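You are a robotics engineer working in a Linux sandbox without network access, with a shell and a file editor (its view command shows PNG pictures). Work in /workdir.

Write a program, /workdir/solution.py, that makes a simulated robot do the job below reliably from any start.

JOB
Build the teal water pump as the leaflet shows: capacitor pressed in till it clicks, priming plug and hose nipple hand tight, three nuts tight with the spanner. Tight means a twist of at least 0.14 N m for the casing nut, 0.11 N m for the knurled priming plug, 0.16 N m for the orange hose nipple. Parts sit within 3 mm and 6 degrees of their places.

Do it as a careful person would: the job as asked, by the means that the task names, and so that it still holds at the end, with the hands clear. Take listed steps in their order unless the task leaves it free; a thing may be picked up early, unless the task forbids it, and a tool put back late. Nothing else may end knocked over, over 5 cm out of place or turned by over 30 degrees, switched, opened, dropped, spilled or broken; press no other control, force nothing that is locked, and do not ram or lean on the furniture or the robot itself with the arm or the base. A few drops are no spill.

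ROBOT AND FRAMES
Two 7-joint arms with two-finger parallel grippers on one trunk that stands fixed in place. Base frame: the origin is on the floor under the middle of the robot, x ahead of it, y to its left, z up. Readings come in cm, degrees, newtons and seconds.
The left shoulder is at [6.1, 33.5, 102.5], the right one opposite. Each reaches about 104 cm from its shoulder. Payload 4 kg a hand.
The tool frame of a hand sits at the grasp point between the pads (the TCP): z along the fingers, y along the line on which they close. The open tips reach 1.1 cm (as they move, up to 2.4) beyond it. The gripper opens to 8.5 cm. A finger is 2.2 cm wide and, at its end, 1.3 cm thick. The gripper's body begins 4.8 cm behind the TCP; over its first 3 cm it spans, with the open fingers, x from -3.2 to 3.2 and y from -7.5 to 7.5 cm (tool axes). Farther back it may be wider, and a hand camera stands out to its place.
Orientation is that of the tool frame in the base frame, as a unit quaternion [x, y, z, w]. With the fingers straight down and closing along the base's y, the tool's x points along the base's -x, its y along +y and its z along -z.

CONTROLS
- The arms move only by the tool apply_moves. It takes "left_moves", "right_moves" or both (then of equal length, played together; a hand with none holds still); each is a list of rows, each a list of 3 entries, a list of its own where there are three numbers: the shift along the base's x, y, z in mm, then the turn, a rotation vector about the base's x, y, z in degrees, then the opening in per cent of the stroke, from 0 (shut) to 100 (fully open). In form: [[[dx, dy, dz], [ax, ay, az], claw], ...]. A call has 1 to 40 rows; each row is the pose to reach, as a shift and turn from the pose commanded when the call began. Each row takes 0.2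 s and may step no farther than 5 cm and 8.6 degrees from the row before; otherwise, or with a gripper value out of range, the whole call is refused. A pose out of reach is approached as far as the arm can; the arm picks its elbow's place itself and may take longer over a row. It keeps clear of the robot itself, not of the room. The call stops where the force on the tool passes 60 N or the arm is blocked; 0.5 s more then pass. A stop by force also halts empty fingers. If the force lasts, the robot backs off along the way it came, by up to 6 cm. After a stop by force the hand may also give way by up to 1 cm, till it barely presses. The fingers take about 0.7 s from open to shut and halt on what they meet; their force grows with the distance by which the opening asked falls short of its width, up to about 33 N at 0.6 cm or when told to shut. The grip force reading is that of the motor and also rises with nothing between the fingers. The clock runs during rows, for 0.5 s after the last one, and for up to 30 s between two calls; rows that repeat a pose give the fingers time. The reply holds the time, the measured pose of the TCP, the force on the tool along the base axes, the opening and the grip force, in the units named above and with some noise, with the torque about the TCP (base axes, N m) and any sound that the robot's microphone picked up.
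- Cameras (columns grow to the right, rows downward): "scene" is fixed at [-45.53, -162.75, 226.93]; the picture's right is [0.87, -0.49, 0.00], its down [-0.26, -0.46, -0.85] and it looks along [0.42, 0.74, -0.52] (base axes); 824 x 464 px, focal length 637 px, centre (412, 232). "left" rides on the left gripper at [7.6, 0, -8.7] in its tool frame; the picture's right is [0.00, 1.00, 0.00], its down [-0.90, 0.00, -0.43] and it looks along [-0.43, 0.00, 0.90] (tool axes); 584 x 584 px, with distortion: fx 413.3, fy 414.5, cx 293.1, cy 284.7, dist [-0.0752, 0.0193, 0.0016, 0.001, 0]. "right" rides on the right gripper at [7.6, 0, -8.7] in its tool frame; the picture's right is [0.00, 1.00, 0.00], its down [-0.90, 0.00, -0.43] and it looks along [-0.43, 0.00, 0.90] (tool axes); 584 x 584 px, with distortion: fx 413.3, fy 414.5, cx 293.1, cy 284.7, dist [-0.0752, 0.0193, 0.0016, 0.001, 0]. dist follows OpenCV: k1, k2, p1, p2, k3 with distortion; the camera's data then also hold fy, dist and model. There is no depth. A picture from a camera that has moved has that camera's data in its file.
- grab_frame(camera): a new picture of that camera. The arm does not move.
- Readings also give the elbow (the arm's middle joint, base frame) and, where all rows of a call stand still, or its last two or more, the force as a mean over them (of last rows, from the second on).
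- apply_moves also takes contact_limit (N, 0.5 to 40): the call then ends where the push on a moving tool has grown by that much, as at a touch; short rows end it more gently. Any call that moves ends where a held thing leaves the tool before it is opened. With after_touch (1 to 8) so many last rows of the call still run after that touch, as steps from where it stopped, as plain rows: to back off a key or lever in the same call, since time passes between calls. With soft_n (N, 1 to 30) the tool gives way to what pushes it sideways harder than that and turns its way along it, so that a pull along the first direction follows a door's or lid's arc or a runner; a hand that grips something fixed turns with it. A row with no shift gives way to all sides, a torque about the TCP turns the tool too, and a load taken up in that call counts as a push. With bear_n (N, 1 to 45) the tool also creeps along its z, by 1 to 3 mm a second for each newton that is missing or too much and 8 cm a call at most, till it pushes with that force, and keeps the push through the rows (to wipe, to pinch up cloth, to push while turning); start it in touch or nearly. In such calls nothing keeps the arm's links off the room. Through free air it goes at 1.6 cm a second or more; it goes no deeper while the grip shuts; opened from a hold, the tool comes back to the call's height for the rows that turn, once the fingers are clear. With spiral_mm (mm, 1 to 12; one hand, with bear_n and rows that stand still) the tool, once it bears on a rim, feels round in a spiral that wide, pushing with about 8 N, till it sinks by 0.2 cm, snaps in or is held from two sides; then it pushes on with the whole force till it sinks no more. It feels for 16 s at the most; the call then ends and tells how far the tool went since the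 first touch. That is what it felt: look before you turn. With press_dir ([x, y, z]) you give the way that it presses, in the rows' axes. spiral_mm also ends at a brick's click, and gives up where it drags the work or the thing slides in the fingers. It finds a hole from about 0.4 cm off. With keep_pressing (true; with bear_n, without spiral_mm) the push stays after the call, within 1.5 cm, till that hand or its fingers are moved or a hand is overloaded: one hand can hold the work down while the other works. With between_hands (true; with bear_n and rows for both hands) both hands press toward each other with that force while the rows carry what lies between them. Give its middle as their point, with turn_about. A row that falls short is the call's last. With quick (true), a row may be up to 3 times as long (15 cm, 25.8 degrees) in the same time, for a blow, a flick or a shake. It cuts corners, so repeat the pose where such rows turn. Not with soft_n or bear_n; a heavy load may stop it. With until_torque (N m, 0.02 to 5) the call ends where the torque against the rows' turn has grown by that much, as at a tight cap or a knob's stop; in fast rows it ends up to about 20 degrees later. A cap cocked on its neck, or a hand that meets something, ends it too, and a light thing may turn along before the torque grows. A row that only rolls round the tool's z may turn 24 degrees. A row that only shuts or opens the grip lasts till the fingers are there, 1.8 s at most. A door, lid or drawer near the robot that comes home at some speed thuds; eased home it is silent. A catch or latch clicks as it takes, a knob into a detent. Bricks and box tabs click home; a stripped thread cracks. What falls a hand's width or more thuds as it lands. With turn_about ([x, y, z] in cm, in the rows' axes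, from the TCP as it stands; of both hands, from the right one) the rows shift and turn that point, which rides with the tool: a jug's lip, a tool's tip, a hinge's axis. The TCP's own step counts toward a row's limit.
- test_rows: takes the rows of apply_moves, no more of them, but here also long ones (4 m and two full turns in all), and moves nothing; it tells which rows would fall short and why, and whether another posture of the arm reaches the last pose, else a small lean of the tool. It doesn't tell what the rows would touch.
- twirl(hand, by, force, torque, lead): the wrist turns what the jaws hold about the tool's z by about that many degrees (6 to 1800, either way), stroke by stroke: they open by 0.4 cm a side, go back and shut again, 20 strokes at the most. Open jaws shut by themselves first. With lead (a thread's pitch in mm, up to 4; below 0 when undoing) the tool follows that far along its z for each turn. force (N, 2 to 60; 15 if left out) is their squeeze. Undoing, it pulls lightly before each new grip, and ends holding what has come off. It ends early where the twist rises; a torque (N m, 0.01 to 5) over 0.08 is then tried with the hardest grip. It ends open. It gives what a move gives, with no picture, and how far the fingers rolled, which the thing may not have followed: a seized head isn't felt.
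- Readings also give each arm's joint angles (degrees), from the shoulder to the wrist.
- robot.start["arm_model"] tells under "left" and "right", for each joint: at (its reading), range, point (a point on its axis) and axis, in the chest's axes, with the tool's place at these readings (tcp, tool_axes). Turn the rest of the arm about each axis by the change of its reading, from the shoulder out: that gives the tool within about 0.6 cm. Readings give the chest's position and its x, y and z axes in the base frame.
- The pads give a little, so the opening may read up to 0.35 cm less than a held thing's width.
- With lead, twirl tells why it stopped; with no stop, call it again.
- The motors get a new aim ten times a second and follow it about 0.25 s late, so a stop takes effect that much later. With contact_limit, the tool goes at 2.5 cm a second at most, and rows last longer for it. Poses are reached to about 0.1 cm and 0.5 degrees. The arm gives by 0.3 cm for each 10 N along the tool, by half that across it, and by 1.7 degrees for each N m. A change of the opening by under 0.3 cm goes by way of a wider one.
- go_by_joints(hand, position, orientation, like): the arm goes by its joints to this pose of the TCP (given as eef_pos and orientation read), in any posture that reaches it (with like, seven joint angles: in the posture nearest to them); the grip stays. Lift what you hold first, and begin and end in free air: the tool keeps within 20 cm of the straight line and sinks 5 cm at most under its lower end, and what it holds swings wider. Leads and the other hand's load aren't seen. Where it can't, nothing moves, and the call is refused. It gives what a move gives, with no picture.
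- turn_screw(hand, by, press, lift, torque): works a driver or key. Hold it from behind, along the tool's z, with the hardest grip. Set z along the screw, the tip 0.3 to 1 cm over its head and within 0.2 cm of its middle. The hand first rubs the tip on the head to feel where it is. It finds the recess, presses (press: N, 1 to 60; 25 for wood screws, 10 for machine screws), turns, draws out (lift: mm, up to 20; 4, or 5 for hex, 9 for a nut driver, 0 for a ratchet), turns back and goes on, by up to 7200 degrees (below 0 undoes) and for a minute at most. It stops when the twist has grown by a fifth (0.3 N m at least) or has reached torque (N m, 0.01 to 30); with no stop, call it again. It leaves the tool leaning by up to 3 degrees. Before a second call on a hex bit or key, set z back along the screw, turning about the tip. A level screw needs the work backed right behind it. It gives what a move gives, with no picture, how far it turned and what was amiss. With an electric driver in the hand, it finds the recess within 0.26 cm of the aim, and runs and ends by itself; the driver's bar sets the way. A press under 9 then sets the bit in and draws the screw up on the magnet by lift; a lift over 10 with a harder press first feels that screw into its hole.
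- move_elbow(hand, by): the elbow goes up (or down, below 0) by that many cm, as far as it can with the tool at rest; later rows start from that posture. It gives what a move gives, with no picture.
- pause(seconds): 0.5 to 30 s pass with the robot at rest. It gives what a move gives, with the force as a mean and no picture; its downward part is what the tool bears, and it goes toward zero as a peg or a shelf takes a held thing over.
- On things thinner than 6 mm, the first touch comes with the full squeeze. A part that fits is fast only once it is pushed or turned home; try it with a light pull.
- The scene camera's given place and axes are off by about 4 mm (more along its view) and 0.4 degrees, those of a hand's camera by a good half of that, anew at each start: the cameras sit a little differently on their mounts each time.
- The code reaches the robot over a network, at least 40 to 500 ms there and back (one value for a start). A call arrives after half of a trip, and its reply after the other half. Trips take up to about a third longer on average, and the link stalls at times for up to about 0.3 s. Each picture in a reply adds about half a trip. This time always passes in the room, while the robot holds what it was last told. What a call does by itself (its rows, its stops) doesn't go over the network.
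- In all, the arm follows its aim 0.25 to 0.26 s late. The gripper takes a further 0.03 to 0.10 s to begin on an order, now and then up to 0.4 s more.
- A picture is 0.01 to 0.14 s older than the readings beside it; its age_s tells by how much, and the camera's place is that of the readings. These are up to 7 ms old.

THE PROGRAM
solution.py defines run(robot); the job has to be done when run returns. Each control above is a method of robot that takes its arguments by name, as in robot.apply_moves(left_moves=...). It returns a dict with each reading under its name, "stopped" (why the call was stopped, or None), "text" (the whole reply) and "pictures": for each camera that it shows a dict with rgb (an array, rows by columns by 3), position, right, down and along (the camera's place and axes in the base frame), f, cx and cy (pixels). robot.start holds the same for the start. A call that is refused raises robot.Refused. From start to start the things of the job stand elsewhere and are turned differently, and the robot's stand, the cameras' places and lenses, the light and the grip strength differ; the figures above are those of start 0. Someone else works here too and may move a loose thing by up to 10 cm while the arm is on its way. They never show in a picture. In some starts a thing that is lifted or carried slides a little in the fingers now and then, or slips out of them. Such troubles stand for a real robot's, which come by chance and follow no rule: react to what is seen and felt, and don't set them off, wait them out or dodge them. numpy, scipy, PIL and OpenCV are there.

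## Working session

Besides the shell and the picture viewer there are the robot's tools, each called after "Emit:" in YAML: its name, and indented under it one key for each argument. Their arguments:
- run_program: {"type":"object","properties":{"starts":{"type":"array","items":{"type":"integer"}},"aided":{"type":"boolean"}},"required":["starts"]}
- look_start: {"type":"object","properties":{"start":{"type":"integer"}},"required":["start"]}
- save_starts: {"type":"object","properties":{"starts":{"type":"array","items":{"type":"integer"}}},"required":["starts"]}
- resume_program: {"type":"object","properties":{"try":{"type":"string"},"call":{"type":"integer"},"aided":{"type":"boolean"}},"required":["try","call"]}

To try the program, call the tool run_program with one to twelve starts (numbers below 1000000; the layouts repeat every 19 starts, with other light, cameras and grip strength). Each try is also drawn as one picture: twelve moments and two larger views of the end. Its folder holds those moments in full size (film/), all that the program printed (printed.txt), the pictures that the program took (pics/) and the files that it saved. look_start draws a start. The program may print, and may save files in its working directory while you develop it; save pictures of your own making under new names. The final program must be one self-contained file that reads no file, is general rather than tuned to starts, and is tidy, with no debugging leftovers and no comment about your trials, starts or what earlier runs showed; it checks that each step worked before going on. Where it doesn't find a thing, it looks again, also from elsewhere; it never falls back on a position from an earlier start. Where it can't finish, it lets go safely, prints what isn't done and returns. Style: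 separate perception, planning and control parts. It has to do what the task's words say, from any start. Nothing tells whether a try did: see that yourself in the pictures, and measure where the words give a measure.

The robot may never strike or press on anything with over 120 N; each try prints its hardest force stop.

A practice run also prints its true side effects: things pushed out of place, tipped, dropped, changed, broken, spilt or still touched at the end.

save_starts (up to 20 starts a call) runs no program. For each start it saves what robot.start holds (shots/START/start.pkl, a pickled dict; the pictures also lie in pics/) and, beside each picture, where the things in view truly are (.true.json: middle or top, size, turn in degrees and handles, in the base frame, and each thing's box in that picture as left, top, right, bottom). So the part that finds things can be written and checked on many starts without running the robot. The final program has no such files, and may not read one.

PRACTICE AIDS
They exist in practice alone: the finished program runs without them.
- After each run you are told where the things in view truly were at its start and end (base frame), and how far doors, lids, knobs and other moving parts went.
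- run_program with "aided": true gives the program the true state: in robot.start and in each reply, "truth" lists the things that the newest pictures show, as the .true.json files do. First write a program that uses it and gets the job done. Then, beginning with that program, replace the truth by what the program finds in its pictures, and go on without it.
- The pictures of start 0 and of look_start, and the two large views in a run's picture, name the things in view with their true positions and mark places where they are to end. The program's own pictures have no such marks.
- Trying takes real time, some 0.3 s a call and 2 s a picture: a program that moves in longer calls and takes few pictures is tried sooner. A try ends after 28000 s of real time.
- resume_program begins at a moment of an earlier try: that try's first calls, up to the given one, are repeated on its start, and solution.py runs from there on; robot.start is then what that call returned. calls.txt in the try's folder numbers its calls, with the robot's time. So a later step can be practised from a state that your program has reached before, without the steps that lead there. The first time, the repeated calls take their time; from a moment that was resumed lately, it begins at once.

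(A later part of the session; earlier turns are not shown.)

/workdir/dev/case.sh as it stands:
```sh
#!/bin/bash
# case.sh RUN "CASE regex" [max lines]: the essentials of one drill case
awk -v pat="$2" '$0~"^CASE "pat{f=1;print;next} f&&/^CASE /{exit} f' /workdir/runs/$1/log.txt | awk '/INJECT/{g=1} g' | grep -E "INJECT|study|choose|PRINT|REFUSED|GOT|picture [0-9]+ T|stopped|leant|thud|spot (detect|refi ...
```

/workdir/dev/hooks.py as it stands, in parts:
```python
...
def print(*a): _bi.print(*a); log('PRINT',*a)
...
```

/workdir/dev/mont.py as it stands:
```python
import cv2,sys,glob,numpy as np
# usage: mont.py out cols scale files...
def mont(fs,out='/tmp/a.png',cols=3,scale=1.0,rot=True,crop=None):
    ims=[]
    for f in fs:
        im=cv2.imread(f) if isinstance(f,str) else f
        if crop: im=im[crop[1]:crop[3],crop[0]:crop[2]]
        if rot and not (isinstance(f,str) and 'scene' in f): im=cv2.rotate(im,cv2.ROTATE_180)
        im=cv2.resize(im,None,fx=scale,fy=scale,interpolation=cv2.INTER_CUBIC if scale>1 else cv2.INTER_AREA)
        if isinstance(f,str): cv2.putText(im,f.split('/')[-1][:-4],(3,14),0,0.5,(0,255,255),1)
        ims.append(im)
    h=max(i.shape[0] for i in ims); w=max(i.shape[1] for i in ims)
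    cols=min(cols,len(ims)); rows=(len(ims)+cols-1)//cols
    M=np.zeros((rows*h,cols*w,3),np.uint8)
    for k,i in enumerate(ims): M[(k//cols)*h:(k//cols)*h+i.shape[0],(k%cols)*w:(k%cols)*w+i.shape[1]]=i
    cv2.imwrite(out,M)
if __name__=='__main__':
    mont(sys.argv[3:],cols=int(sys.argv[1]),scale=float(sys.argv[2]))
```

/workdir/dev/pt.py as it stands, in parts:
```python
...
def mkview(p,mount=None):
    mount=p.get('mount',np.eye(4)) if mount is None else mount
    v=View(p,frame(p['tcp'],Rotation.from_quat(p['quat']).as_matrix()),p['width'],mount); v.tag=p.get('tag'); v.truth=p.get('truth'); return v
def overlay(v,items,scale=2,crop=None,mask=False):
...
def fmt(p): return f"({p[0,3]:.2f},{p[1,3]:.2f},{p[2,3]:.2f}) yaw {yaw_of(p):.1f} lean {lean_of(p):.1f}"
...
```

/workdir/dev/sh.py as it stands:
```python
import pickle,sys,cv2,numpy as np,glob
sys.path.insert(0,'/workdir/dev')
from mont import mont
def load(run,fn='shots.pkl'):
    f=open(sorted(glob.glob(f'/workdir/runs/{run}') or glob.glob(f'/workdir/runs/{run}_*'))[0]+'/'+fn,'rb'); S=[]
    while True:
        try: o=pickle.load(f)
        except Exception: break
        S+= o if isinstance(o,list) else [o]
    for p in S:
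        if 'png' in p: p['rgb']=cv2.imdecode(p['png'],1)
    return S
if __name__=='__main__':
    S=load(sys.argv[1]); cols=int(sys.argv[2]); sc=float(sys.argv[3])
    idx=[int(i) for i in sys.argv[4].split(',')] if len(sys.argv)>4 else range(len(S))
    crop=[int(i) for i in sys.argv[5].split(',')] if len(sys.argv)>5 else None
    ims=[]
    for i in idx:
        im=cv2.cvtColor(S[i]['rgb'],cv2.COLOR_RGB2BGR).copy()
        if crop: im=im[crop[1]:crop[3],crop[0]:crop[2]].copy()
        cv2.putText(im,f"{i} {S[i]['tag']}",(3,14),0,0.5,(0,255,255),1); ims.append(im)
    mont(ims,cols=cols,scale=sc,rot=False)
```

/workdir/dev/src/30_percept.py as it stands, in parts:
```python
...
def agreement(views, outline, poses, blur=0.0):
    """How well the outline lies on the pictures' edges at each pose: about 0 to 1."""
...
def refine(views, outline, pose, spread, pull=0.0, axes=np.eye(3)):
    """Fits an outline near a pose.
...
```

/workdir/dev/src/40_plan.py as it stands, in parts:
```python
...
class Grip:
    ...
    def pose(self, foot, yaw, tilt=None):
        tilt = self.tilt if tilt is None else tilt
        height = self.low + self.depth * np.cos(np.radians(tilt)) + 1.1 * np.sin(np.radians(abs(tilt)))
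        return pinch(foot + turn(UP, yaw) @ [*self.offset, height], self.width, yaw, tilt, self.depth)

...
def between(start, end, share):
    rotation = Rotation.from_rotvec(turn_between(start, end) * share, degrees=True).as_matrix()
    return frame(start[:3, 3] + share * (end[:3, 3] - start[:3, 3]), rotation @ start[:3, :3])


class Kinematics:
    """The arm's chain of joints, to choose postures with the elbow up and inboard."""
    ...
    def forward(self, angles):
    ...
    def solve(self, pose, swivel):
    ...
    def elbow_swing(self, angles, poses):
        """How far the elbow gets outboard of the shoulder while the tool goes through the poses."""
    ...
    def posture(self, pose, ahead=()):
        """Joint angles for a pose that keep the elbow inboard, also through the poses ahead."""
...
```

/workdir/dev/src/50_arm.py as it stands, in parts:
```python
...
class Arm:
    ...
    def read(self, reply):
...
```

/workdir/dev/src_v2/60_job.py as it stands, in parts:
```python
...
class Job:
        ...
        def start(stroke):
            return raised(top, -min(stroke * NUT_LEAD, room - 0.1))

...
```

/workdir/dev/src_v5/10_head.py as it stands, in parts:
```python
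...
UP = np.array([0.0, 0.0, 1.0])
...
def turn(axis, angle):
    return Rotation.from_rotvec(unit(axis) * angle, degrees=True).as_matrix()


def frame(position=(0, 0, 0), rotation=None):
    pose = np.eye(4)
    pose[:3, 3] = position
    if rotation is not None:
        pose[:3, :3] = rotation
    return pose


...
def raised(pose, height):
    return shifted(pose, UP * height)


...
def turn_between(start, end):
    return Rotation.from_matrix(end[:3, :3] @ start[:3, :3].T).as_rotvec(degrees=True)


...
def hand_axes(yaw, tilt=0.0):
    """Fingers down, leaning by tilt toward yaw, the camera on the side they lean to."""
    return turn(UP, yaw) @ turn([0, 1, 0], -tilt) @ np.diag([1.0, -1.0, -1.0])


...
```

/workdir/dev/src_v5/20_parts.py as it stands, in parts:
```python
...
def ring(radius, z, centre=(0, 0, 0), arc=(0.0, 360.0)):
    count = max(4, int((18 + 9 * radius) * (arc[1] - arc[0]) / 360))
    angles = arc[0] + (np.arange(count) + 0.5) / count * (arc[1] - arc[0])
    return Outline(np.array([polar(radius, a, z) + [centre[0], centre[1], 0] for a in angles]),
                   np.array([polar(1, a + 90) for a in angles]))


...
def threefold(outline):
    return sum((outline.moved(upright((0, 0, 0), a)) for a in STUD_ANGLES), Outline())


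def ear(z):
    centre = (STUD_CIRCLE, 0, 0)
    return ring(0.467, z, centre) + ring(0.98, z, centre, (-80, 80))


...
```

```bash
cd /workdir; W=170 dev/case.sh 031_start2 "rotor" 70 | tail -n +22 | grep -v "search study" | head -30; echo ------; W=170 dev/case.sh 031_start5 "priming" 90 | grep -v "search study" | head -48
```

```text
draw_out choose_drag (81.21,37.27,80.93) y-60.0 l145.0 shift [-2.   3.5  0. ]
#208 [28] [-0.0,-0.0,-55.0] r0.0 c0 {'cl': 4} -> [81.23,37.18,80.93] y-59.9 l35.0 F[-0.4,0.8,1.5] w0.0 row 24 
#217 picture 52 T rotor [79.2,37.8,76.1] y75.0 t90
turn_over choose_lift [81.32 37.59 77.96] yaw 169 tilt 18 w4.4 set 76 cost 21
turn_over choose_spot (61.11,22.00,78.66) y0.0 l104.3
#243 [38] [35.5,6.1,-182.9] r0.0 c70 {'cl': 12} -> [80.54,37.52,86.46] y168.4 l18.7 F[0.6,0.6,2.3] w5.92 row 32 
PRINT again: the hand met something on its way
turn_over choose_lift [81.01 37.58 77.41] yaw 172 tilt 30 w4.4 set 61 cost 8
turn_over choose_spot (61.59,22.00,78.94) y0.0 l118.7
#333 [38] [0.0,0.0,-188.5] r0.0 c70 {'cl': 12} -> [81.35,37.75,84.89] y172.5 l30.8 F[3.0,1.1,1.0] w5.91 row 34 
PRINT again: the hand met something on its way
turn_over choose_lift [80.99 37.58 77.43] yaw -8 tilt 30 w4.4 set 29 cost 48
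turn_over choose_spot (69.91,54.50,77.67) y40.0 l151.2
#388 [38] [0.0,0.0,-188.3] r0.0 c70 {'cl': 12} -> [81.31,37.79,84.8] y-7.4 l31.3 F[0.4,-0.3,0.3] w5.91 row 35 
PRINT again: the hand met something on its way
draw_out choose_drag (80.17,37.95,80.44) y-30.0 l120.0 shift [-3.1  2.6  0. ]
#445 [28] [-0.0,-0.0,-55.0] r0.0 c0 {'cl': 4} -> [80.13,38.12,82.56] y-29.9 l59.7 F[1.7,1.9,-0.4] w0.0 row 11 
turn_over choose_lift [81.37 37.53 77.58] yaw 169 tilt 18 w4.4 set 75 cost 19
turn_over choose_spot (61.45,22.00,78.58) y0.0 l104.8
#480 [39] [35.5,6.1,-186.7] r0.0 c70 {'cl': 12} -> [80.4,37.45,86.55] y168.6 l18.6 F[-0.8,0.1,1.1] w6.06 row 32 
PRINT again: the hand met something on its way
turn_over choose_lift [81.   37.58 77.41] yaw 172 tilt 30 w4.4 set 61 cost 8
turn_over choose_spot (61.60,22.00,78.95) y0.0 l118.8
#535 [38] [0.0,0.0,-188.5] r0.0 c70 {'cl': 12} -> [81.29,37.85,84.78] y172.5 l31.1 F[1.1,1.5,1.2] w6.01 row 35 
PRINT again: the hand met something on its way
turn_over choose_lift [80.88 37.69 77.81] yaw -8 tilt 30 w4.4 set 28 cost 49
turn_over choose_spot (69.79,54.40,77.99) y40.0 l151.6
#625 [37] [0.0,0.0,-184.5] r0.0 c70 {'cl': 12} -> [81.3,37.85,84.8] y-7.4 l31.3 F[0.8,1.4,1.1] w5.98 row 36 
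PRINT again: the hand met something on its way
PRINT rss 314 real 2669 calls 630 t 1712.4 cpu 730
------
INJECT priming plug transit 4 near [70.6 26.1 91.6]
#48 picture 10 T plug [69.3,26.2,75.1] y28.0 t90
#65 picture 14 T leaflet [101.4,28.4,87.2] y-89.0 t0
turn_over choose_lift [68.56 25.82 77.04] yaw -152 tilt 20 w2.2 set -20 cost 51
turn_over choose_spot (62.23,20.88,77.05) y0.0 l160.0
#74 [28] [0.0,0.0,-135.5] r0.0 c44 {'cl': 12} -> [68.58,25.8,82.7] y-152.1 l20.2 F[-0.6,-0.9,2.1] w3.7 row 28 
PRINT again: the hand met something on its way
turn_over choose_lift [68.   25.54 76.68] yaw 28 tilt 40 w2.2 set 40 cost 53
turn_over choose_spot (61.85,21.18,76.67) y20.0 l140.0
#107 [28] [0.0,0.0,-139.1] r0.0 c44 {'cl': 12} -> [67.97,25.44,82.21] y28.0 l40.4 F[0.0,-0.5,0.1] w3.67 row 28 
PRINT again: the hand met something on its way
turn_over choose_lift [68.58 25.83 77.08] yaw 27 tilt 20 w2.2 set 20 cost 51
turn_over choose_spot (62.27,21.62,77.05) y0.0 l160.0
#140 [28] [0.0,0.0,-135.1] r0.0 c44 {'cl': 12} -> [68.54,25.75,82.63] y27.4 l20.4 F[-0.2,-0.6,-0.2] w3.74 row 28 
PRINT again: the hand met something on its way
draw_out choose_drag (68.18,25.03,78.25) y60.0 l120.0 shift [-6.1 -5.1  0. ]
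#174 [28] [-0.0,-0.0,-55.0] r0.0 c0 {'cl': 4} -> [68.24,25.09,78.24] y60.7 l60.1 F[0.1,0.0,0.2] w0.0 row 24 
#184 picture 38 T plug [68.7,25.9,75.0] y-148.0 t90
turn_over choose_lift [67.45 25.2  76.68] yaw 32 tilt 40 w2.2 set 40 cost 53
turn_over choose_spot (61.85,21.18,76.67) y20.0 l140.0
#237 [28] [0.0,0.0,-139.0] r0.0 c44 {'cl': 12} -> [67.45,25.16,81.52] y32.0 l40.1 F[-2.8,-1.9,0.8] w3.67 row 28 
PRINT again: the hand met something on its way
#244 picture 52 T housing [75.6,30.1,81.4] y-87.0 t0
turn_over choose_lift [67.99 25.54 76.97] yaw -148 tilt 20 w2.2 set -20 cost 51
turn_over choose_spot (62.23,20.88,77.05) y0.0 l160.0
#270 [28] [0.0,0.0,-136.2] r0.0 c44 {'cl': 12} -> [67.95,25.51,82.36] y-148.4 l20.2 F[-1.2,0.2,1.4] w3.69 row 28 
PRINT again: the hand met something on its way
turn_over choose_lift [67.98 25.54 77.04] yaw 32 tilt 20 w2.2 set 20 cost 51
turn_over choose_spot (62.27,21.62,77.05) y0.0 l160.0
#303 [28] [0.0,0.0,-135.5] r0.0 c44 {'cl': 12} -> [67.99,25.46,82.37] y31.8 l20.4 F[-1.2,-0.1,1.1] w3.69 row 28 
PRINT again: the hand met something on its way
draw_out choose_drag (68.40,24.52,78.27) y90.0 l120.0 shift [-6.1 -5.1  0. ]
#337 [28] [-0.0,-0.0,-55.0] r0.0 c0 {'cl': 4} -> [68.48,24.43,78.41] y90.1 l59.3 F[0.4,0.3,0.7] w0.01 row 23 
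#347 picture 73 T capacitor [64.5,-0.7,78.7] y-81.0 t0; nut [58.6,14.3,75.5] y-81.0 t0; nut [59.3,9.8,75.5] y-82.0 t0; nut [59.9,5.4,75.5] y-81.0 t0; nipple [63.4,6.5,77.
#367 picture 78 T holder [63.5,5.7,74.9] y-82.0 t0
turn_over choose_lift [67.98 25.52 77.04] yaw -148 tilt 20 w2.2 set -20 cost 51
turn_over choose_spot (63.73,20.88,77.04) y0.0 l160.0
#400 [28] [0.0,0.0,-135.5] r0.0 c44 {'cl': 12} -> [67.89,25.51,82.33] y-148.5 l20.6 F[-1.9,1.0,1.1] w3.78 row 28 
PRINT again: the hand met something on its way
turn_over choose_lift [67.99 25.55 76.98] yaw 32 tilt 20 w2.2 set 20 cost 51
turn_over choose_spot (62.27,21.62,77.05) y0.0 l160.0
#433 [28] [0.0,0.0,-136.1] r0.0 c44 {'cl': 12} -> [67.98,25.54,82.38] y31.6 l20.0 F[-2.0,-0.4,1.8] w3.72 row 28 
PRINT again: the hand met something on its way
turn_over choose_lift [67.44 25.21 76.69] yaw 32 tilt 40 w2.2 set 40 cost 53
turn_over choose_spot (64.85,19.68,76.69) y20.0 l140.0
#466 [28] [0.0,0.0,-138.9] r0.0 c44 {'cl': 12} -> [67.51,25.23,81.63] y31.9 l40.2 F[-0.8,-0.3,0.0] w3.72 row 28 
PRINT again: the hand met something on its way
```

```bash
cd /workdir; ls runs | sed 's/_start.*//' | uniq -c | tr '\n' ' '; for f in runs/0{2,3}*/log.txt; do grep -H -E "PRINT.*(slipped|Stopped)" $f | grep -v -E "again|first" | sed 's/runs.//; s/.log.txt:PRINT//' | cut -c1-110; done
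```

```text
      1 002       1 003       1 004       1 005       1 006       1 007       1 008       1 009       1 010       1 011       1 012       1 013       1 014       1 015       1 016       1 017       1 018       1 019       1 020       1 021       1 022       6 023       6 024      10 025       1 026      10 027      11 028      12 029      12 030      12 031 024_start2 fitting the end shield: it slipped out of the fingers
025_start10 fitting the shaft seal: it slipped out of the fingers
025_start2 setting down what is held: it slipped out of the fingers
027_start1 running down nut 1: it slipped out of the fingers
027_start11 fitting the end shield: it slipped out of the fingers
027_start14 screwing in the priming plug: it slipped out of the fingers
027_start4 fitting the capacitor: it slipped out of the fingers
027_start6 running down nut 2: it slipped out of the fingers
029_start4 fitting the end shield: it slipped out of the fingers
029_start4 Stopped (tightening the nuts). Not done: tightening the nuts; putting the spanner back; screwing in
029_start6 Stopped (tightening the nuts). Not done: tightening the nuts; putting the spanner back; screwing in
030_start19 screwing in the priming plug: it slipped out of the fingers
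030_start19 Stopped (screwing in the priming plug). Not done: screwing in the priming plug; screwing in the ho
030_start23 running down nut 2: it slipped out of the fingers
031_start1 fitting the end shield: it slipped out of the fingers
031_start1 fitting the impeller: it slipped out of the fingers
031_start11 fitting the impeller: it slipped out of the fingers
031_start12 fitting the end shield: it slipped out of the fingers
031_start4 nut: it slipped out of the fingers
031_start6 fitting the end shield: it slipped out of the fingers
```

```bash
cd /workdir; for r in 024_start2 025_start10 027_start1 027_start11 027_start14 027_start4 027_start6 029_start4 030_start19 030_start23 031_start1 031_start11 031_start12 031_start4 031_start6; do f=runs/$r/log.txt; for n in $(grep -n "slipped out" $f | cut -d: -f1); do echo "== $r $(sed -n ${n}p $f | cut -c7-40)"; head -$n $f | grep -E "^#[0-9]+ (apply|go_by|pause)" | tail -3 | sed -E "s/ F\[.* w([0-9.]+) g[0-9.]+ e[0-9]+/ w\1/; s/ apply / /; s/contact_limit/cl/" | cut -c1-135; done; done
```

```text
== 024_start2 fitting the end shield: it slipped
#149 [5] [-1.0,-0.7,149.9] r0.2 c0  t266.0 -> [69.61,44.75,96.26] y-5.0 l0.1 w4.19 
#150 go_by   t268.6 -> [64.17,29.96,97.19] y0.3 l14.9 w4.19 
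#153 [4] [96.8,1.3,-15.1] r15.1 c0  t272.6 -> [73.6,30.18,95.93] y0.3 l0.2 w0.0 stopped in row 4 (left hand): the held thing left the t
== 025_start10 fitting the shaft seal: it slipped
#246 [4] [0.0,0.0,0.0] r0.0 c47  t437.9 -> [55.96,41.51,77.73] y0.1 l0.0 w3.99 
#247 [2] [0.0,0.0,0.0] r0.0 c0  t439.3 -> [55.96,41.51,77.73] y0.1 l0.0 w2.36 
#248 [3] [0.0,0.0,30.0] r0.0 c0  t440.5 -> [55.92,41.5,80.68] y0.2 l0.0 w1.56 
== 027_start1 running down nut 1: it slipped out
#355 [18] [-0.0,-0.0,-13.8] r0.0 c0 {'cl': 5} t815.9 -> [72.54,31.13,91.19] y-64.6 l0.3 w1.28 stopped in row 7 (left hand): the force o
#356 [11] [-0.0,-0.0,-8.4] r0.0 c0 {'cl': 10} t819.2 -> [72.53,31.13,91.2] y-64.5 l0.5 w1.28 stopped in row 11 (left hand): the force o
#357 [3] [0,0,0] r0.0 c0 {'bear_n': 8,'spiral_mm': 2.5,'press_dir': [0,0,-1]} t832.1 -> [72.6,30.55,91.35] y-64.5 l1.1 w0.01 the left t
== 027_start11 fitting the end shield: it slipped
#143 [2] [0.0,0.0,0.0] r0.0 c0  t285.1 -> [72.07,44.19,78.45] y-0.3 l0.3 w4.2 
#144 [3] [0.0,0.0,30.0] r0.0 c0  t286.3 -> [72.07,44.2,81.38] y-0.3 l0.2 w4.2 
#147 [5] [0.1,-0.2,148.6] r0.3 c0  t290.9 -> [72.15,44.03,96.45] y-0.5 l1.0 w0.0 stopped in row 5 (left hand): the held thing left the 
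== 027_start14 screwing in the priming plug: it s
#1119 [3] [0.0,0.0,30.0] r0.0 c0  t2115.6 -> [68.67,19.36,81.6] y0.2 l0.0 w2.17 
#1122 [6] [-0.4,0.3,162.6] r0.2 c0  t2119.3 -> [68.59,19.38,97.86] y0.2 l0.0 w1.88 heard: thud
#1123 go_by   t2120.4 -> [68.63,19.43,97.88] y0.2 l0.0 w0.01 stopped (left hand): the held thing left the tool; the commanded pose is n
== 027_start4 fitting the capacitor: it slipped 
#50 [3] [0.0,0.0,30.0] r0.0 c0  t131.6 -> [66.47,6.97,84.64] y0.0 l25.0 w3.0 
#53 [4] [-1.5,-0.2,117.0] r0.1 c0  t134.6 -> [66.4,7.0,96.3] y0.1 l24.8 w3.0 
#54 go_by   t137.0 -> [59.16,30.24,97.12] y-0.0 l25.2 w2.89 heard: thud
== 027_start6 running down nut 2: it slipped out
#399 [2] [0.0,0.0,0.0] r0.0 c0  t835.4 -> [62.01,18.48,77.75] y-4.4 l0.1 w1.3 
#400 [3] [0.0,0.0,30.0] r0.0 c0  t836.6 -> [62.01,18.45,80.73] y-4.4 l0.0 w1.3 
#403 [6] [-0.6,-0.4,161.8] r0.2 c0  t840.1 -> [61.95,18.52,96.98] y-4.4 l0.0 w0.03 heard: thud
== 029_start4 fitting the end shield: it slipped
#148 [2] [0.0,0.0,0.0] r0.0 c0  t295.7 -> [70.77,44.7,78.46] y-0.3 l0.1 w4.2 
#149 [3] [0.0,0.0,30.0] r0.0 c0  t297.0 -> [70.82,44.68,81.45] y-0.3 l0.2 w4.2 
#152 [5] [0.8,0.3,149.6] r0.2 c0  t301.9 -> [70.77,44.85,96.38] y-0.3 l0.3 w0.02 heard: thud | stopped in row 5 (left hand): the held t
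== 030_start19 screwing in the priming plug: it s
#947 [4] [0.0,0.0,0.0] r0.0 c45  t2123.7 -> [68.44,19.91,78.5] y0.2 l0.3 w3.85 
#948 [2] [0.0,0.0,0.0] r0.0 c0  t2125.4 -> [68.43,19.91,78.5] y0.2 l0.3 w2.12 
#949 [3] [0.0,0.0,30.0] r0.0 c0  t2126.8 -> [68.39,19.93,81.63] y0.2 l0.3 w2.12 
== 030_start23 running down nut 2: it slipped out
#405 [3] [0.0,0.0,30.0] r0.0 c0  t999.5 -> [61.55,8.19,80.82] y0.2 l0.1 w1.29 
#408 [6] [0.1,-0.2,161.3] r0.2 c0  t1004.2 -> [61.48,8.25,97.01] y0.2 l0.2 w1.29 
#409 go_by   t1006.9 -> [61.75,29.68,102.47] y-0.3 l19.6 w0.02 heard: thud | stopped (left hand): the held thing left the tool; the com
== 031_start1 fitting the end shield: it slipped
#237 [4] [0.0,0.0,0.0] r0.0 c68  t585.5 -> [77.19,41.98,78.55] y5.2 l6.0 w5.73 
#238 [2] [0.0,0.0,0.0] r0.0 c0  t587.3 -> [77.19,42.01,78.57] y4.7 l6.0 w4.17 
#239 [3] [0.0,0.0,30.0] r0.0 c0  t590.2 -> [77.17,42.01,81.31] y4.7 l6.0 w0.01 stopped in row 3 (left hand): the held thing left the to
== 031_start1 fitting the impeller: it slipped o
#382 [2] [0.0,0.0,0.0] r0.0 c0  t913.4 -> [56.9,29.84,77.13] y54.4 l0.1 w5.81 
#383 [3] [0.0,0.0,30.0] r0.0 c0  t915.0 -> [56.84,29.77,80.13] y54.4 l0.1 w5.81 
#386 [5] [-0.8,-0.4,144.8] r0.1 c0  t920.5 -> [56.87,29.69,94.8] y54.4 l0.3 w0.0 stopped in row 5 (left hand): the held thing left the 
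== 031_start11 fitting the impeller: it slipped o
#249 [2] [0.0,0.0,0.0] r0.0 c0  t474.9 -> [58.06,33.77,77.12] y51.8 l0.1 w5.83 
#250 [3] [0.0,0.0,30.0] r0.0 c0  t476.1 -> [58.04,33.8,80.04] y51.8 l0.1 w5.83 
#253 [5] [-0.1,0.1,144.8] r0.2 c0  t480.2 -> [58.06,33.74,94.72] y51.8 l0.2 w0.0 stopped in row 5 (left hand): the held thing left the 
== 031_start12 fitting the end shield: it slipped
#148 [4] [0.0,0.0,0.0] r0.0 c68  t311.9 -> [74.55,44.1,78.46] y-0.5 l0.3 w5.7 
#149 [2] [0.0,0.0,0.0] r0.0 c0  t313.4 -> [74.55,44.12,78.46] y-0.5 l0.3 w4.19 
#150 [3] [0.0,0.0,30.0] r0.0 c0  t315.9 -> [74.64,44.15,81.33] y-0.3 l0.2 w0.0 stopped in row 3 (left hand): the held thing left the to
== 031_start4 nut: it slipped out of the fingers
#354 [3] [0.0,0.0,30.0] r0.0 c0  t668.9 -> [61.45,12.64,80.85] y0.6 l0.0 w1.29 
#357 [6] [0.7,-0.0,161.3] r0.1 c0  t672.4 -> [61.35,12.71,96.81] y0.7 l0.1 w1.29 
#358 go_by   t674.3 -> [62.31,24.96,100.77] y0.5 l13.2 w0.0 heard: thud | stopped (left hand): the held thing left the tool; the comman
== 031_start6 fitting the end shield: it slipped
#145 [3] [0.0,0.0,30.0] r0.0 c0  t294.4 -> [70.78,44.59,81.49] y-0.3 l0.1 w4.21 
#148 [5] [-0.5,-0.5,148.8] r0.2 c0  t299.3 -> [70.71,44.65,96.38] y-0.2 l0.0 w4.21 
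#149 go_by   t302.2 -> [64.55,30.97,97.3] y1.1 l14.5 w0.0 stopped (left hand): the held thing left the tool; the commanded pose is now 
```

```bash
cd /workdir; f=runs/031_start1/log.txt; n=$(grep -n -m1 "elbow would" $f | cut -d: -f1); sed -n "$((n-16)),$((n+3))p" $f | sed -E "s/ F\[.* w([0-9.]+) g[0-9.]+ / w\1 /; s/ apply / /; s/contact_limit/cl/" | cut -c1-190; cat dev/src/10_head.py | sed -n 1,128p; cat dev/pt.py; ls runs/031_start1
```

```text
PRINT fitting the impeller: it slipped out of the fingers
#387 go_by   t924.8 -> [70.49,33.24,93.85] y-0.1 l25.5 w0.0 e32 
#389 picture 70 T impeller [56.7,29.9,75.7] y-87.0 t0
#390 go_by   t928.8 -> [70.47,26.87,93.85] y-0.2 l25.5 w0.0 e28 
#392 picture 71 
    shaft_yaw 11.7
#393 [2] [0.0,0.0,0.0] r0.0 c100  t933.9 -> [70.47,26.87,93.85] y-0.1 l25.5 w8.55 e28 
#394 [1] [-0.1,0.1,7.2] r0.1 c100  t935.1 -> [70.41,26.87,94.5] y-0.1 l25.5 w8.55 e28 
#395 go_by   t937.9 -> [52.8,29.57,94.55] y-0.2 l25.7 w8.55 e31 
#396 [25] [0.0,0.0,-122.4] r0.0 c100 {'cl': 12} t943.9 -> [52.84,29.63,82.29] y-0.1 l25.7 w8.55 e30 
#398 picture 72 
#399 [5] [0.1,0.0,122.4] r0.2 c100  t948.2 -> [52.81,29.61,94.56] y-0.1 l25.7 w8.55 e31 
#400 go_by   t951.6 -> [51.47,35.61,94.53] y0.2 l25.1 w8.55 e27 
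#401 [25] [0.0,0.0,-122.4] r0.0 c100 {'cl': 12} t957.7 -> [51.46,35.72,82.26] y-0.2 l25.4 w8.55 e42 
#403 picture 73 
#404 [8] [0.0,0.0,40.0] r0.0 c100 {'cl': 8} t962.6 -> [51.46,35.65,86.35] y-0.2 l25.5 w8.55 e43 
PRINT fitting the impeller: the elbow would swing out too far
PRINT fitting the impeller: the elbow would swing out too far
PRINT fitting the impeller: the elbow would swing out too far
PRINT fitting the impeller: the elbow would swing out too far
"""Builds the teal water pump of the leaflet with the left arm.

Lengths are in cm and angles in degrees.  A pose is a 4 x 4 matrix in the base frame.
"""
import copy
import itertools
from dataclasses import dataclass, field, replace

import cv2
import numpy as np
from scipy.ndimage import maximum_filter
from scipy.optimize import least_squares
from scipy.spatial.transform import Rotation

UP = np.array([0.0, 0.0, 1.0])


class Failed(Exception):
    """A step of the job did not work."""


class Dropped(Failed):
    """The held thing has left the fingers."""


# ======================================================================================
# Geometry
# ======================================================================================

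def unit(v):
    return np.asarray(v, float) / np.linalg.norm(v, axis=-1, keepdims=True)


def wrap(angle, period=360.0):
    return (angle + period / 2) % period - period / 2


def polar(radius, angle, z=0.0):
    return np.array([radius * np.cos(np.radians(angle)), radius * np.sin(np.radians(angle)), z])


def bearing_of(v):
    return float(np.degrees(np.arctan2(v[1], v[0])))


def turn(axis, angle):
    return Rotation.from_rotvec(unit(axis) * angle, degrees=True).as_matrix()


def frame(position=(0, 0, 0), rotation=None):
    pose = np.eye(4)
    pose[:3, 3] = position
    if rotation is not None:
        pose[:3, :3] = rotation
    return pose


def upright(position, yaw=0.0):
    return frame(position, turn(UP, yaw))


def inverse(pose):
    return frame(-pose[:3, :3].T @ pose[:3, 3], pose[:3, :3].T)


def place(pose, points):
    return np.asarray(points, float) @ pose[:3, :3].T + pose[:3, 3]


def shifted(pose, shift):
    return frame(pose[:3, 3] + shift, pose[:3, :3])


def raised(pose, height):
    return shifted(pose, UP * height)


def turned(pose, angle, centre, axis=UP):
    rotation = turn(axis, angle)
    return frame(centre + rotation @ (pose[:3, 3] - centre), rotation @ pose[:3, :3])


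def yaw_of(pose):
    return bearing_of(pose[:3, 0])


def lean_of(pose):
    return float(np.degrees(np.arccos(np.clip(pose[2, 2], -1, 1))))


def tipping(pose):
    """The turn about its foot that has brought a thing from upright to its slight lean."""
    rotation = Rotation.from_rotvec(np.cross(UP, pose[:3, 2])).as_matrix()
    return frame(pose[:3, 3] - rotation @ pose[:3, 3], rotation)


def turn_between(start, end):
    return Rotation.from_matrix(end[:3, :3] @ start[:3, :3].T).as_rotvec(degrees=True)


def gap(a, b):
    """Level distance between two poses."""
    return float(np.linalg.norm(a[:2, 3] - b[:2, 3]))


def hand_axes(yaw, tilt=0.0):
    """Fingers down, leaning by tilt toward yaw, the camera on the side they lean to."""
    return turn(UP, yaw) @ turn([0, 1, 0], -tilt) @ np.diag([1.0, -1.0, -1.0])


def tip_reach(width):
    """How far the finger tips stand beyond the tool point at an opening."""
    return float(np.sqrt(5.75 ** 2 - (width / 2 - 0.55) ** 2) - 3.3)


def finger_boxes(width):
    """Boxes in the tool's frame that hold the fingers and their links, as ranges of x, y and z."""
    half, tip = width / 2, tip_reach(width)
    boxes = np.array([[(-1.15, 1.15), (half - 0.05, half + 1.4), (tip - 4.0, tip + 0.05)],
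                      [(-1.5, 1.5), (half + 0.4, half + 2.6), (tip - 5.6, tip - 3.2)],
                      [(-2.0, 2.0), (1.6, half + 2.6), (-6.3, tip - 5.2)]])
    return np.vstack([boxes, boxes * [[1], [-1], [1]]])


def box_points(box, count=2):
    return np.array(list(itertools.product(*(np.linspace(*span, count) for span in box))))


# load the program's modules for offline use
import glob,sys,pickle,time
sys.path.insert(0,'/workdir/dev')
from mont import mont
from sh import load
exec(''.join(open(f).read() for f in sorted(glob.glob('/workdir/dev/src/*.py'))))
def mkview(p,mount=None):
    mount=p.get('mount',np.eye(4)) if mount is None else mount
    v=View(p,frame(p['tcp'],Rotation.from_quat(p['quat']).as_matrix()),p['width'],mount); v.tag=p.get('tag'); v.truth=p.get('truth'); return v
def overlay(v,items,scale=2,crop=None,mask=False):
    im=cv2.cvtColor(v.rgb,cv2.COLOR_RGB2BGR).copy()
    if mask: im[cv2.morphologyEx(v.clear,cv2.MORPH_GRADIENT,np.ones((2,2)))>0]=(255,0,255)
    im=cv2.resize(im,None,fx=scale,fy=scale,interpolation=cv2.INTER_CUBIC); allp=[]
    for o,pose in items:
        P,_=o.seen_from(place(inverse(pose),v.eye)); uv=(v.project(place(pose,P))+.5)*scale-.5; allp.append(uv)
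        for u in uv: cv2.circle(im,tuple(np.round(u*4).astype(int)),4,(0,255,0),-1,cv2.LINE_AA,2)
    if crop:
        c=(np.vstack(allp).min(0)+np.vstack(allp).max(0))/2; im=cv2.getRectSubPix(im,(crop,crop),(float(int(c[0])),float(int(c[1]))))
    return im
def fmt(p): return f"({p[0,3]:.2f},{p[1,3]:.2f},{p[2,3]:.2f}) yaw {yaw_of(p):.1f} lean {lean_of(p):.1f}"
NAMES={'teal pump housing':HOUSING,'pump rotor':ROTOR,'pump bearing':BEARING,'end shield':SHIELD,'red gasket':GASKET,'shaft seal':SEAL,'brass impeller':IMPELLER,'teal pump casing':CASING,'pump capacitor':CAPACITOR,'casing nut':NUT,'knurled priming plug':PLUG,'orange hose nipple':NIPPLE,'spanner':SPANNER}
OFF={'teal pump housing':(1.5,0),'end shield':(-0.95,0),'teal pump casing':(-0.8,0.95)}
def true_poses(v):
    out=[]
    for t in v.truth or []:
        p=NAMES.get(t['name'])
        if p is None or t.get('tilt',0)>4: continue
        yaw=t.get('yaw',-90)+90; c=np.array(t['centre'],float); o=OFF.get(t['name'],(0,0))
        if p is SPANNER: yaw-=90; o=(-7.65,0)
        out.append((p,upright(c+turn(UP,yaw)@[*o,0]-UP*(t['centre'][2]-t['foot_top_z'][0]),yaw)))
    return out
calls.txt
ck
film
film.png
log.txt
maps.pkl
pics
printed.txt
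shots.pkl
solution.py
```

```bash
cd /workdir; grep -E "^ *(400|401|404)\b" runs/031_start1/calls.txt | cut -c1-300; cat > /tmp/k.py <<'E'
exec(open('dev/pt.py').read())
s=pickle.load(open('shots/1/start.pkl','rb'))
k=Kinematics(s['arm_model']['left'],np.array(s['chest position']))
print(k.range.tolist(), k.shoulder)
top=frame((51.47,35.61,94.53),hand_axes(0,25.5)); low=raised(top,-12.24)
a=k.posture(top,[low]); print(np.round(a,1), k.forward(a)[1][3])
for z in range(0,13,2):
    print(z, round(k.elbow_swing(a,[raised(top,-z)]),1))
for sw in range(10,80,10):
    a=k.solve(top,sw); b=k.solve(low,sw)
    print(sw,None if a is None else (np.round(a),np.round(k.forward(a)[1][3])), None if b is None else (np.round(b),np.round(k.forward(b)[1][3])))
E
python3 /tmp/k.py; python3 dev/sh.py 031_start6 3 1 28,29,30,35,36,37
```

```text
400 951.6 s go_by_joints
401 957.7 s apply_moves
404 962.6 s apply_moves
[[-175.0, 175.0], [-126.0, 126.0], [-175.0, 175.0], [2.0, 145.0], [-175.0, 175.0], [-117.0, 117.0], [-175.0, 175.0]] [  6.13  33.52 102.48]
[ 35.9  15.5  50.  121.2 -36.9  27.7  40.3] [ 15.91300639  26.77130306 142.90665842]
0 -6.7
2 -6.7
4 -6.4
6 -5.8
8 -4.6
10 -2.7
12 0.1
10 (array([  4.,  12.,  10., 120., -12.,  23.,  15.]), array([ 15.,  33., 144.])) (array([   3.,   29.,   10.,  129., -114.,    8.,  118.]), array([ 26.,  33., 139.]))
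20 (array([ 12.,  12.,  20., 120., -18.,  23.,  21.]), array([ 15.,  32., 144.])) (array([  10.,   30.,   20.,  129., -105.,   12.,  107.]), array([ 27.,  30., 139.]))
30 (array([ 20.,  13.,  30., 121., -24.,  24.,  28.]), array([ 15.,  30., 143.])) (array([  18.,   31.,   30.,  130., -101.,   18.,  103.]), array([ 27.,  27., 138.]))
40 (array([ 28.,  14.,  40., 121., -30.,  26.,  34.]), array([ 16.,  29., 143.])) (array([ 25.,  33.,  40., 130., -99.,  23., 100.]), array([ 28.,  24., 137.]))
50 (array([ 36.,  15.,  50., 121., -37.,  28.,  40.]), array([ 16.,  27., 143.])) (array([ 31.,  37.,  50., 130., -98.,  30.,  98.]), array([ 28.,  21., 136.]))
60 (array([ 43.,  18.,  60., 121., -44.,  31.,  47.]), array([ 16.,  24., 142.])) (array([ 37.,  41.,  60., 130., -97.,  38.,  96.]), array([ 29.,  17., 134.]))
70 (array([ 49.,  22.,  70., 122., -51.,  35.,  54.]), array([ 17.,  21., 141.])) (array([ 41.,  48.,  70., 130., -97.,  48.,  94.]), array([ 30.,  13., 130.]))
```

View /tmp/a.png

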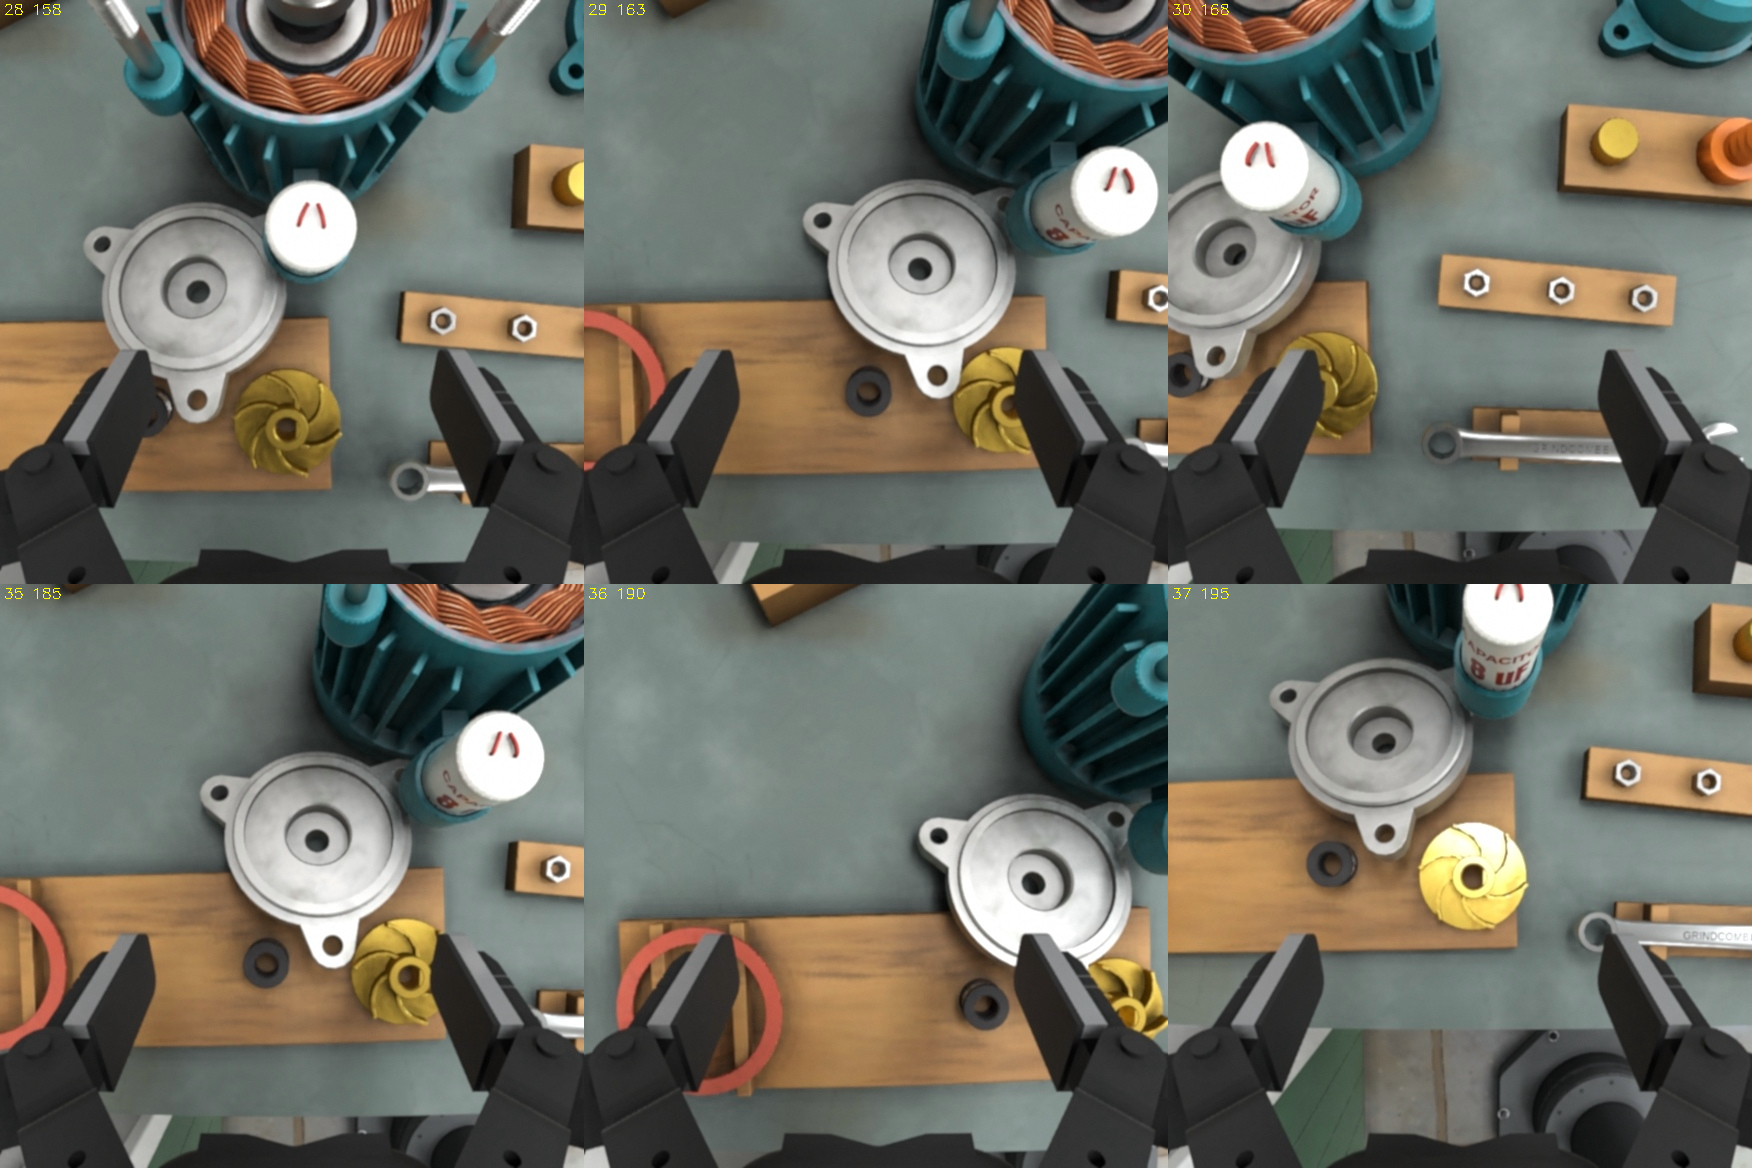

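```bash
cd /workdir; cat > /tmp/k.py <<'E'
exec(open('dev/pt.py').read())
s=pickle.load(open('shots/1/start.pkl','rb'))
k=Kinematics(s['arm_model']['left'],np.array(s['chest position']))
top=frame((51.47,35.61,94.53),hand_axes(0.2,25.1)); low=frame((51.47,35.61,82.26),hand_axes(0.2,25.1))
def corr(angles,pose,w,damp,rw):
    tool, points, axes = k.forward(angles)
    miss = np.r_[pose[:3, 3] - tool[:3, 3], rw * np.radians(turn_between(tool, pose))]
    J = np.c_[np.cross(axes, tool[:3, 3] - points), rw * axes].T
    return np.degrees(J.T @ np.linalg.solve(J @ J.T + damp * np.eye(6), miss))
for n,it,damp,rw in ((7,1,2,30),(25,1,2,30),(25,5,2,30),(50,5,0.1,30),(50,20,25,100),(50,3,25,30)):
    a=k.solve(top,50)
    for i in range(n):
        for _ in range(it): a=a+corr(a,between(top,low,(i+1)/n),1,damp,rw)
    print(n,it,damp,rw,np.round(a),np.round(k.forward(a)[1][3],1))
E
python3 /tmp/k.py
cat > /tmp/m.py <<'E'
exec(open('dev/pt.py').read())
S=load('031_start6'); vs=[mkview(S[i]) for i in (28,29,30,35,36,37)]
print([t for t in vs[0].truth if 'shield' in t['name']])
o=threefold(ear(0.8)+ring(4.7,0.8,arc=(18,102)))+ring(4.25,0)+ring(3.9,0)
best=[]
for yaw in range(0,120,6):
    R=turn([0,1,0],17)@turn(UP,yaw)@turn([1,0,0],180)
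    p,sc=refine(vs,o,frame((64.5,37.5,77.8),R),(0.8,0.8,0.6,8,8,5)); best.append((sc,p))
sc,p=max(best,key=lambda b:b[0]); p,sc=refine(vs,o,p,(0.2,0.2,0.2,2,2,2)); print(sc,fmt(p),np.round(p[:3,2],2))
rs=np.arange(0.4,5.0,0.03); zs=np.arange(-0.6,2.8,0.05)
G=np.array([[agreement(vs,ring(r,z),p,0.0)[0] for z in zs] for r in rs])
for i,j in np.argwhere((G==maximum_filter(G,7))&(G>0.33)): print(f"r{rs[i]:.2f} z{zs[j]:.2f} s{G[i,j]:.2f}")
for nm,f in (('hole',lambda r,z:threefold(ring(r,z,(5.6,0,0)))),('tip',lambda r,z:threefold(ring(r,z,(5.6,0,0),(-80,80))))):
    rs=np.arange(0.3,1.2,0.02); G=np.array([[agreement(vs,f(r,z),p,0.0)[0] for z in zs] for r in rs])
    for i,j in np.argwhere((G==maximum_filter(G,7))&(G>0.3)): print(nm,f"r{rs[i]:.2f} z{zs[j]:.2f} s{G[i,j]:.2f}")
pickle.dump(p,open('/tmp/p.pkl','wb'))
cv2.imwrite('/tmp/a.png',np.hstack([overlay(vs[i],[(o,p)],2,620) for i in (1,2,5)]))
E
python3 /tmp/m.py
```

```text
7 1 2 30 [ -1.  28.   5. 128. -87.   4.  90.] [ 26.   33.8 139.5]
25 1 2 30 [ -0.  29.   6. 128. -97.   5. 101.] [ 26.2  33.6 139.4]
25 5 2 30 [   6.   29.   15.  129. -106.   10.  109.] [ 26.6  31.2 139.1]
50 5 0.1 30 [   6.   29.   14.  129. -106.    9.  109.] [ 26.6  31.3 139.1]
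50 20 25 100 [   7.   29.   15.  129. -105.   10.  108.] [ 26.6  31.1 139.1]
50 3 25 30 [  1.  29.   7. 128. -91.   5.  94.] [ 26.2  33.3 139.4]
[{'name': 'end shield', 'centre': [64.3, 36.9, 75.7], 'size': [11.8, 11.4, 2.6], 'yaw': 155.0, 'tilt': 163, 'foot_top_z': [72.2, 79.3]}]
0.2931327767133804 (64.23,36.46,77.43) yaw 63.6 lean 164.9 [-0.22 -0.14 -0.97]
r1.33 z0.65 s0.40
r1.33 z1.45 s0.35
r1.51 z1.70 s0.33
r3.43 z0.10 s0.34
r3.73 z-0.20 s0.35
r3.76 z0.85 s0.37
r3.79 z0.50 s0.38
r3.88 z0.00 s0.36
r3.94 z0.65 s0.38
r3.97 z1.00 s0.40
r4.03 z1.35 s0.38
r4.12 z1.55 s0.38
r4.27 z0.00 s0.36
r4.51 z0.50 s0.35
```

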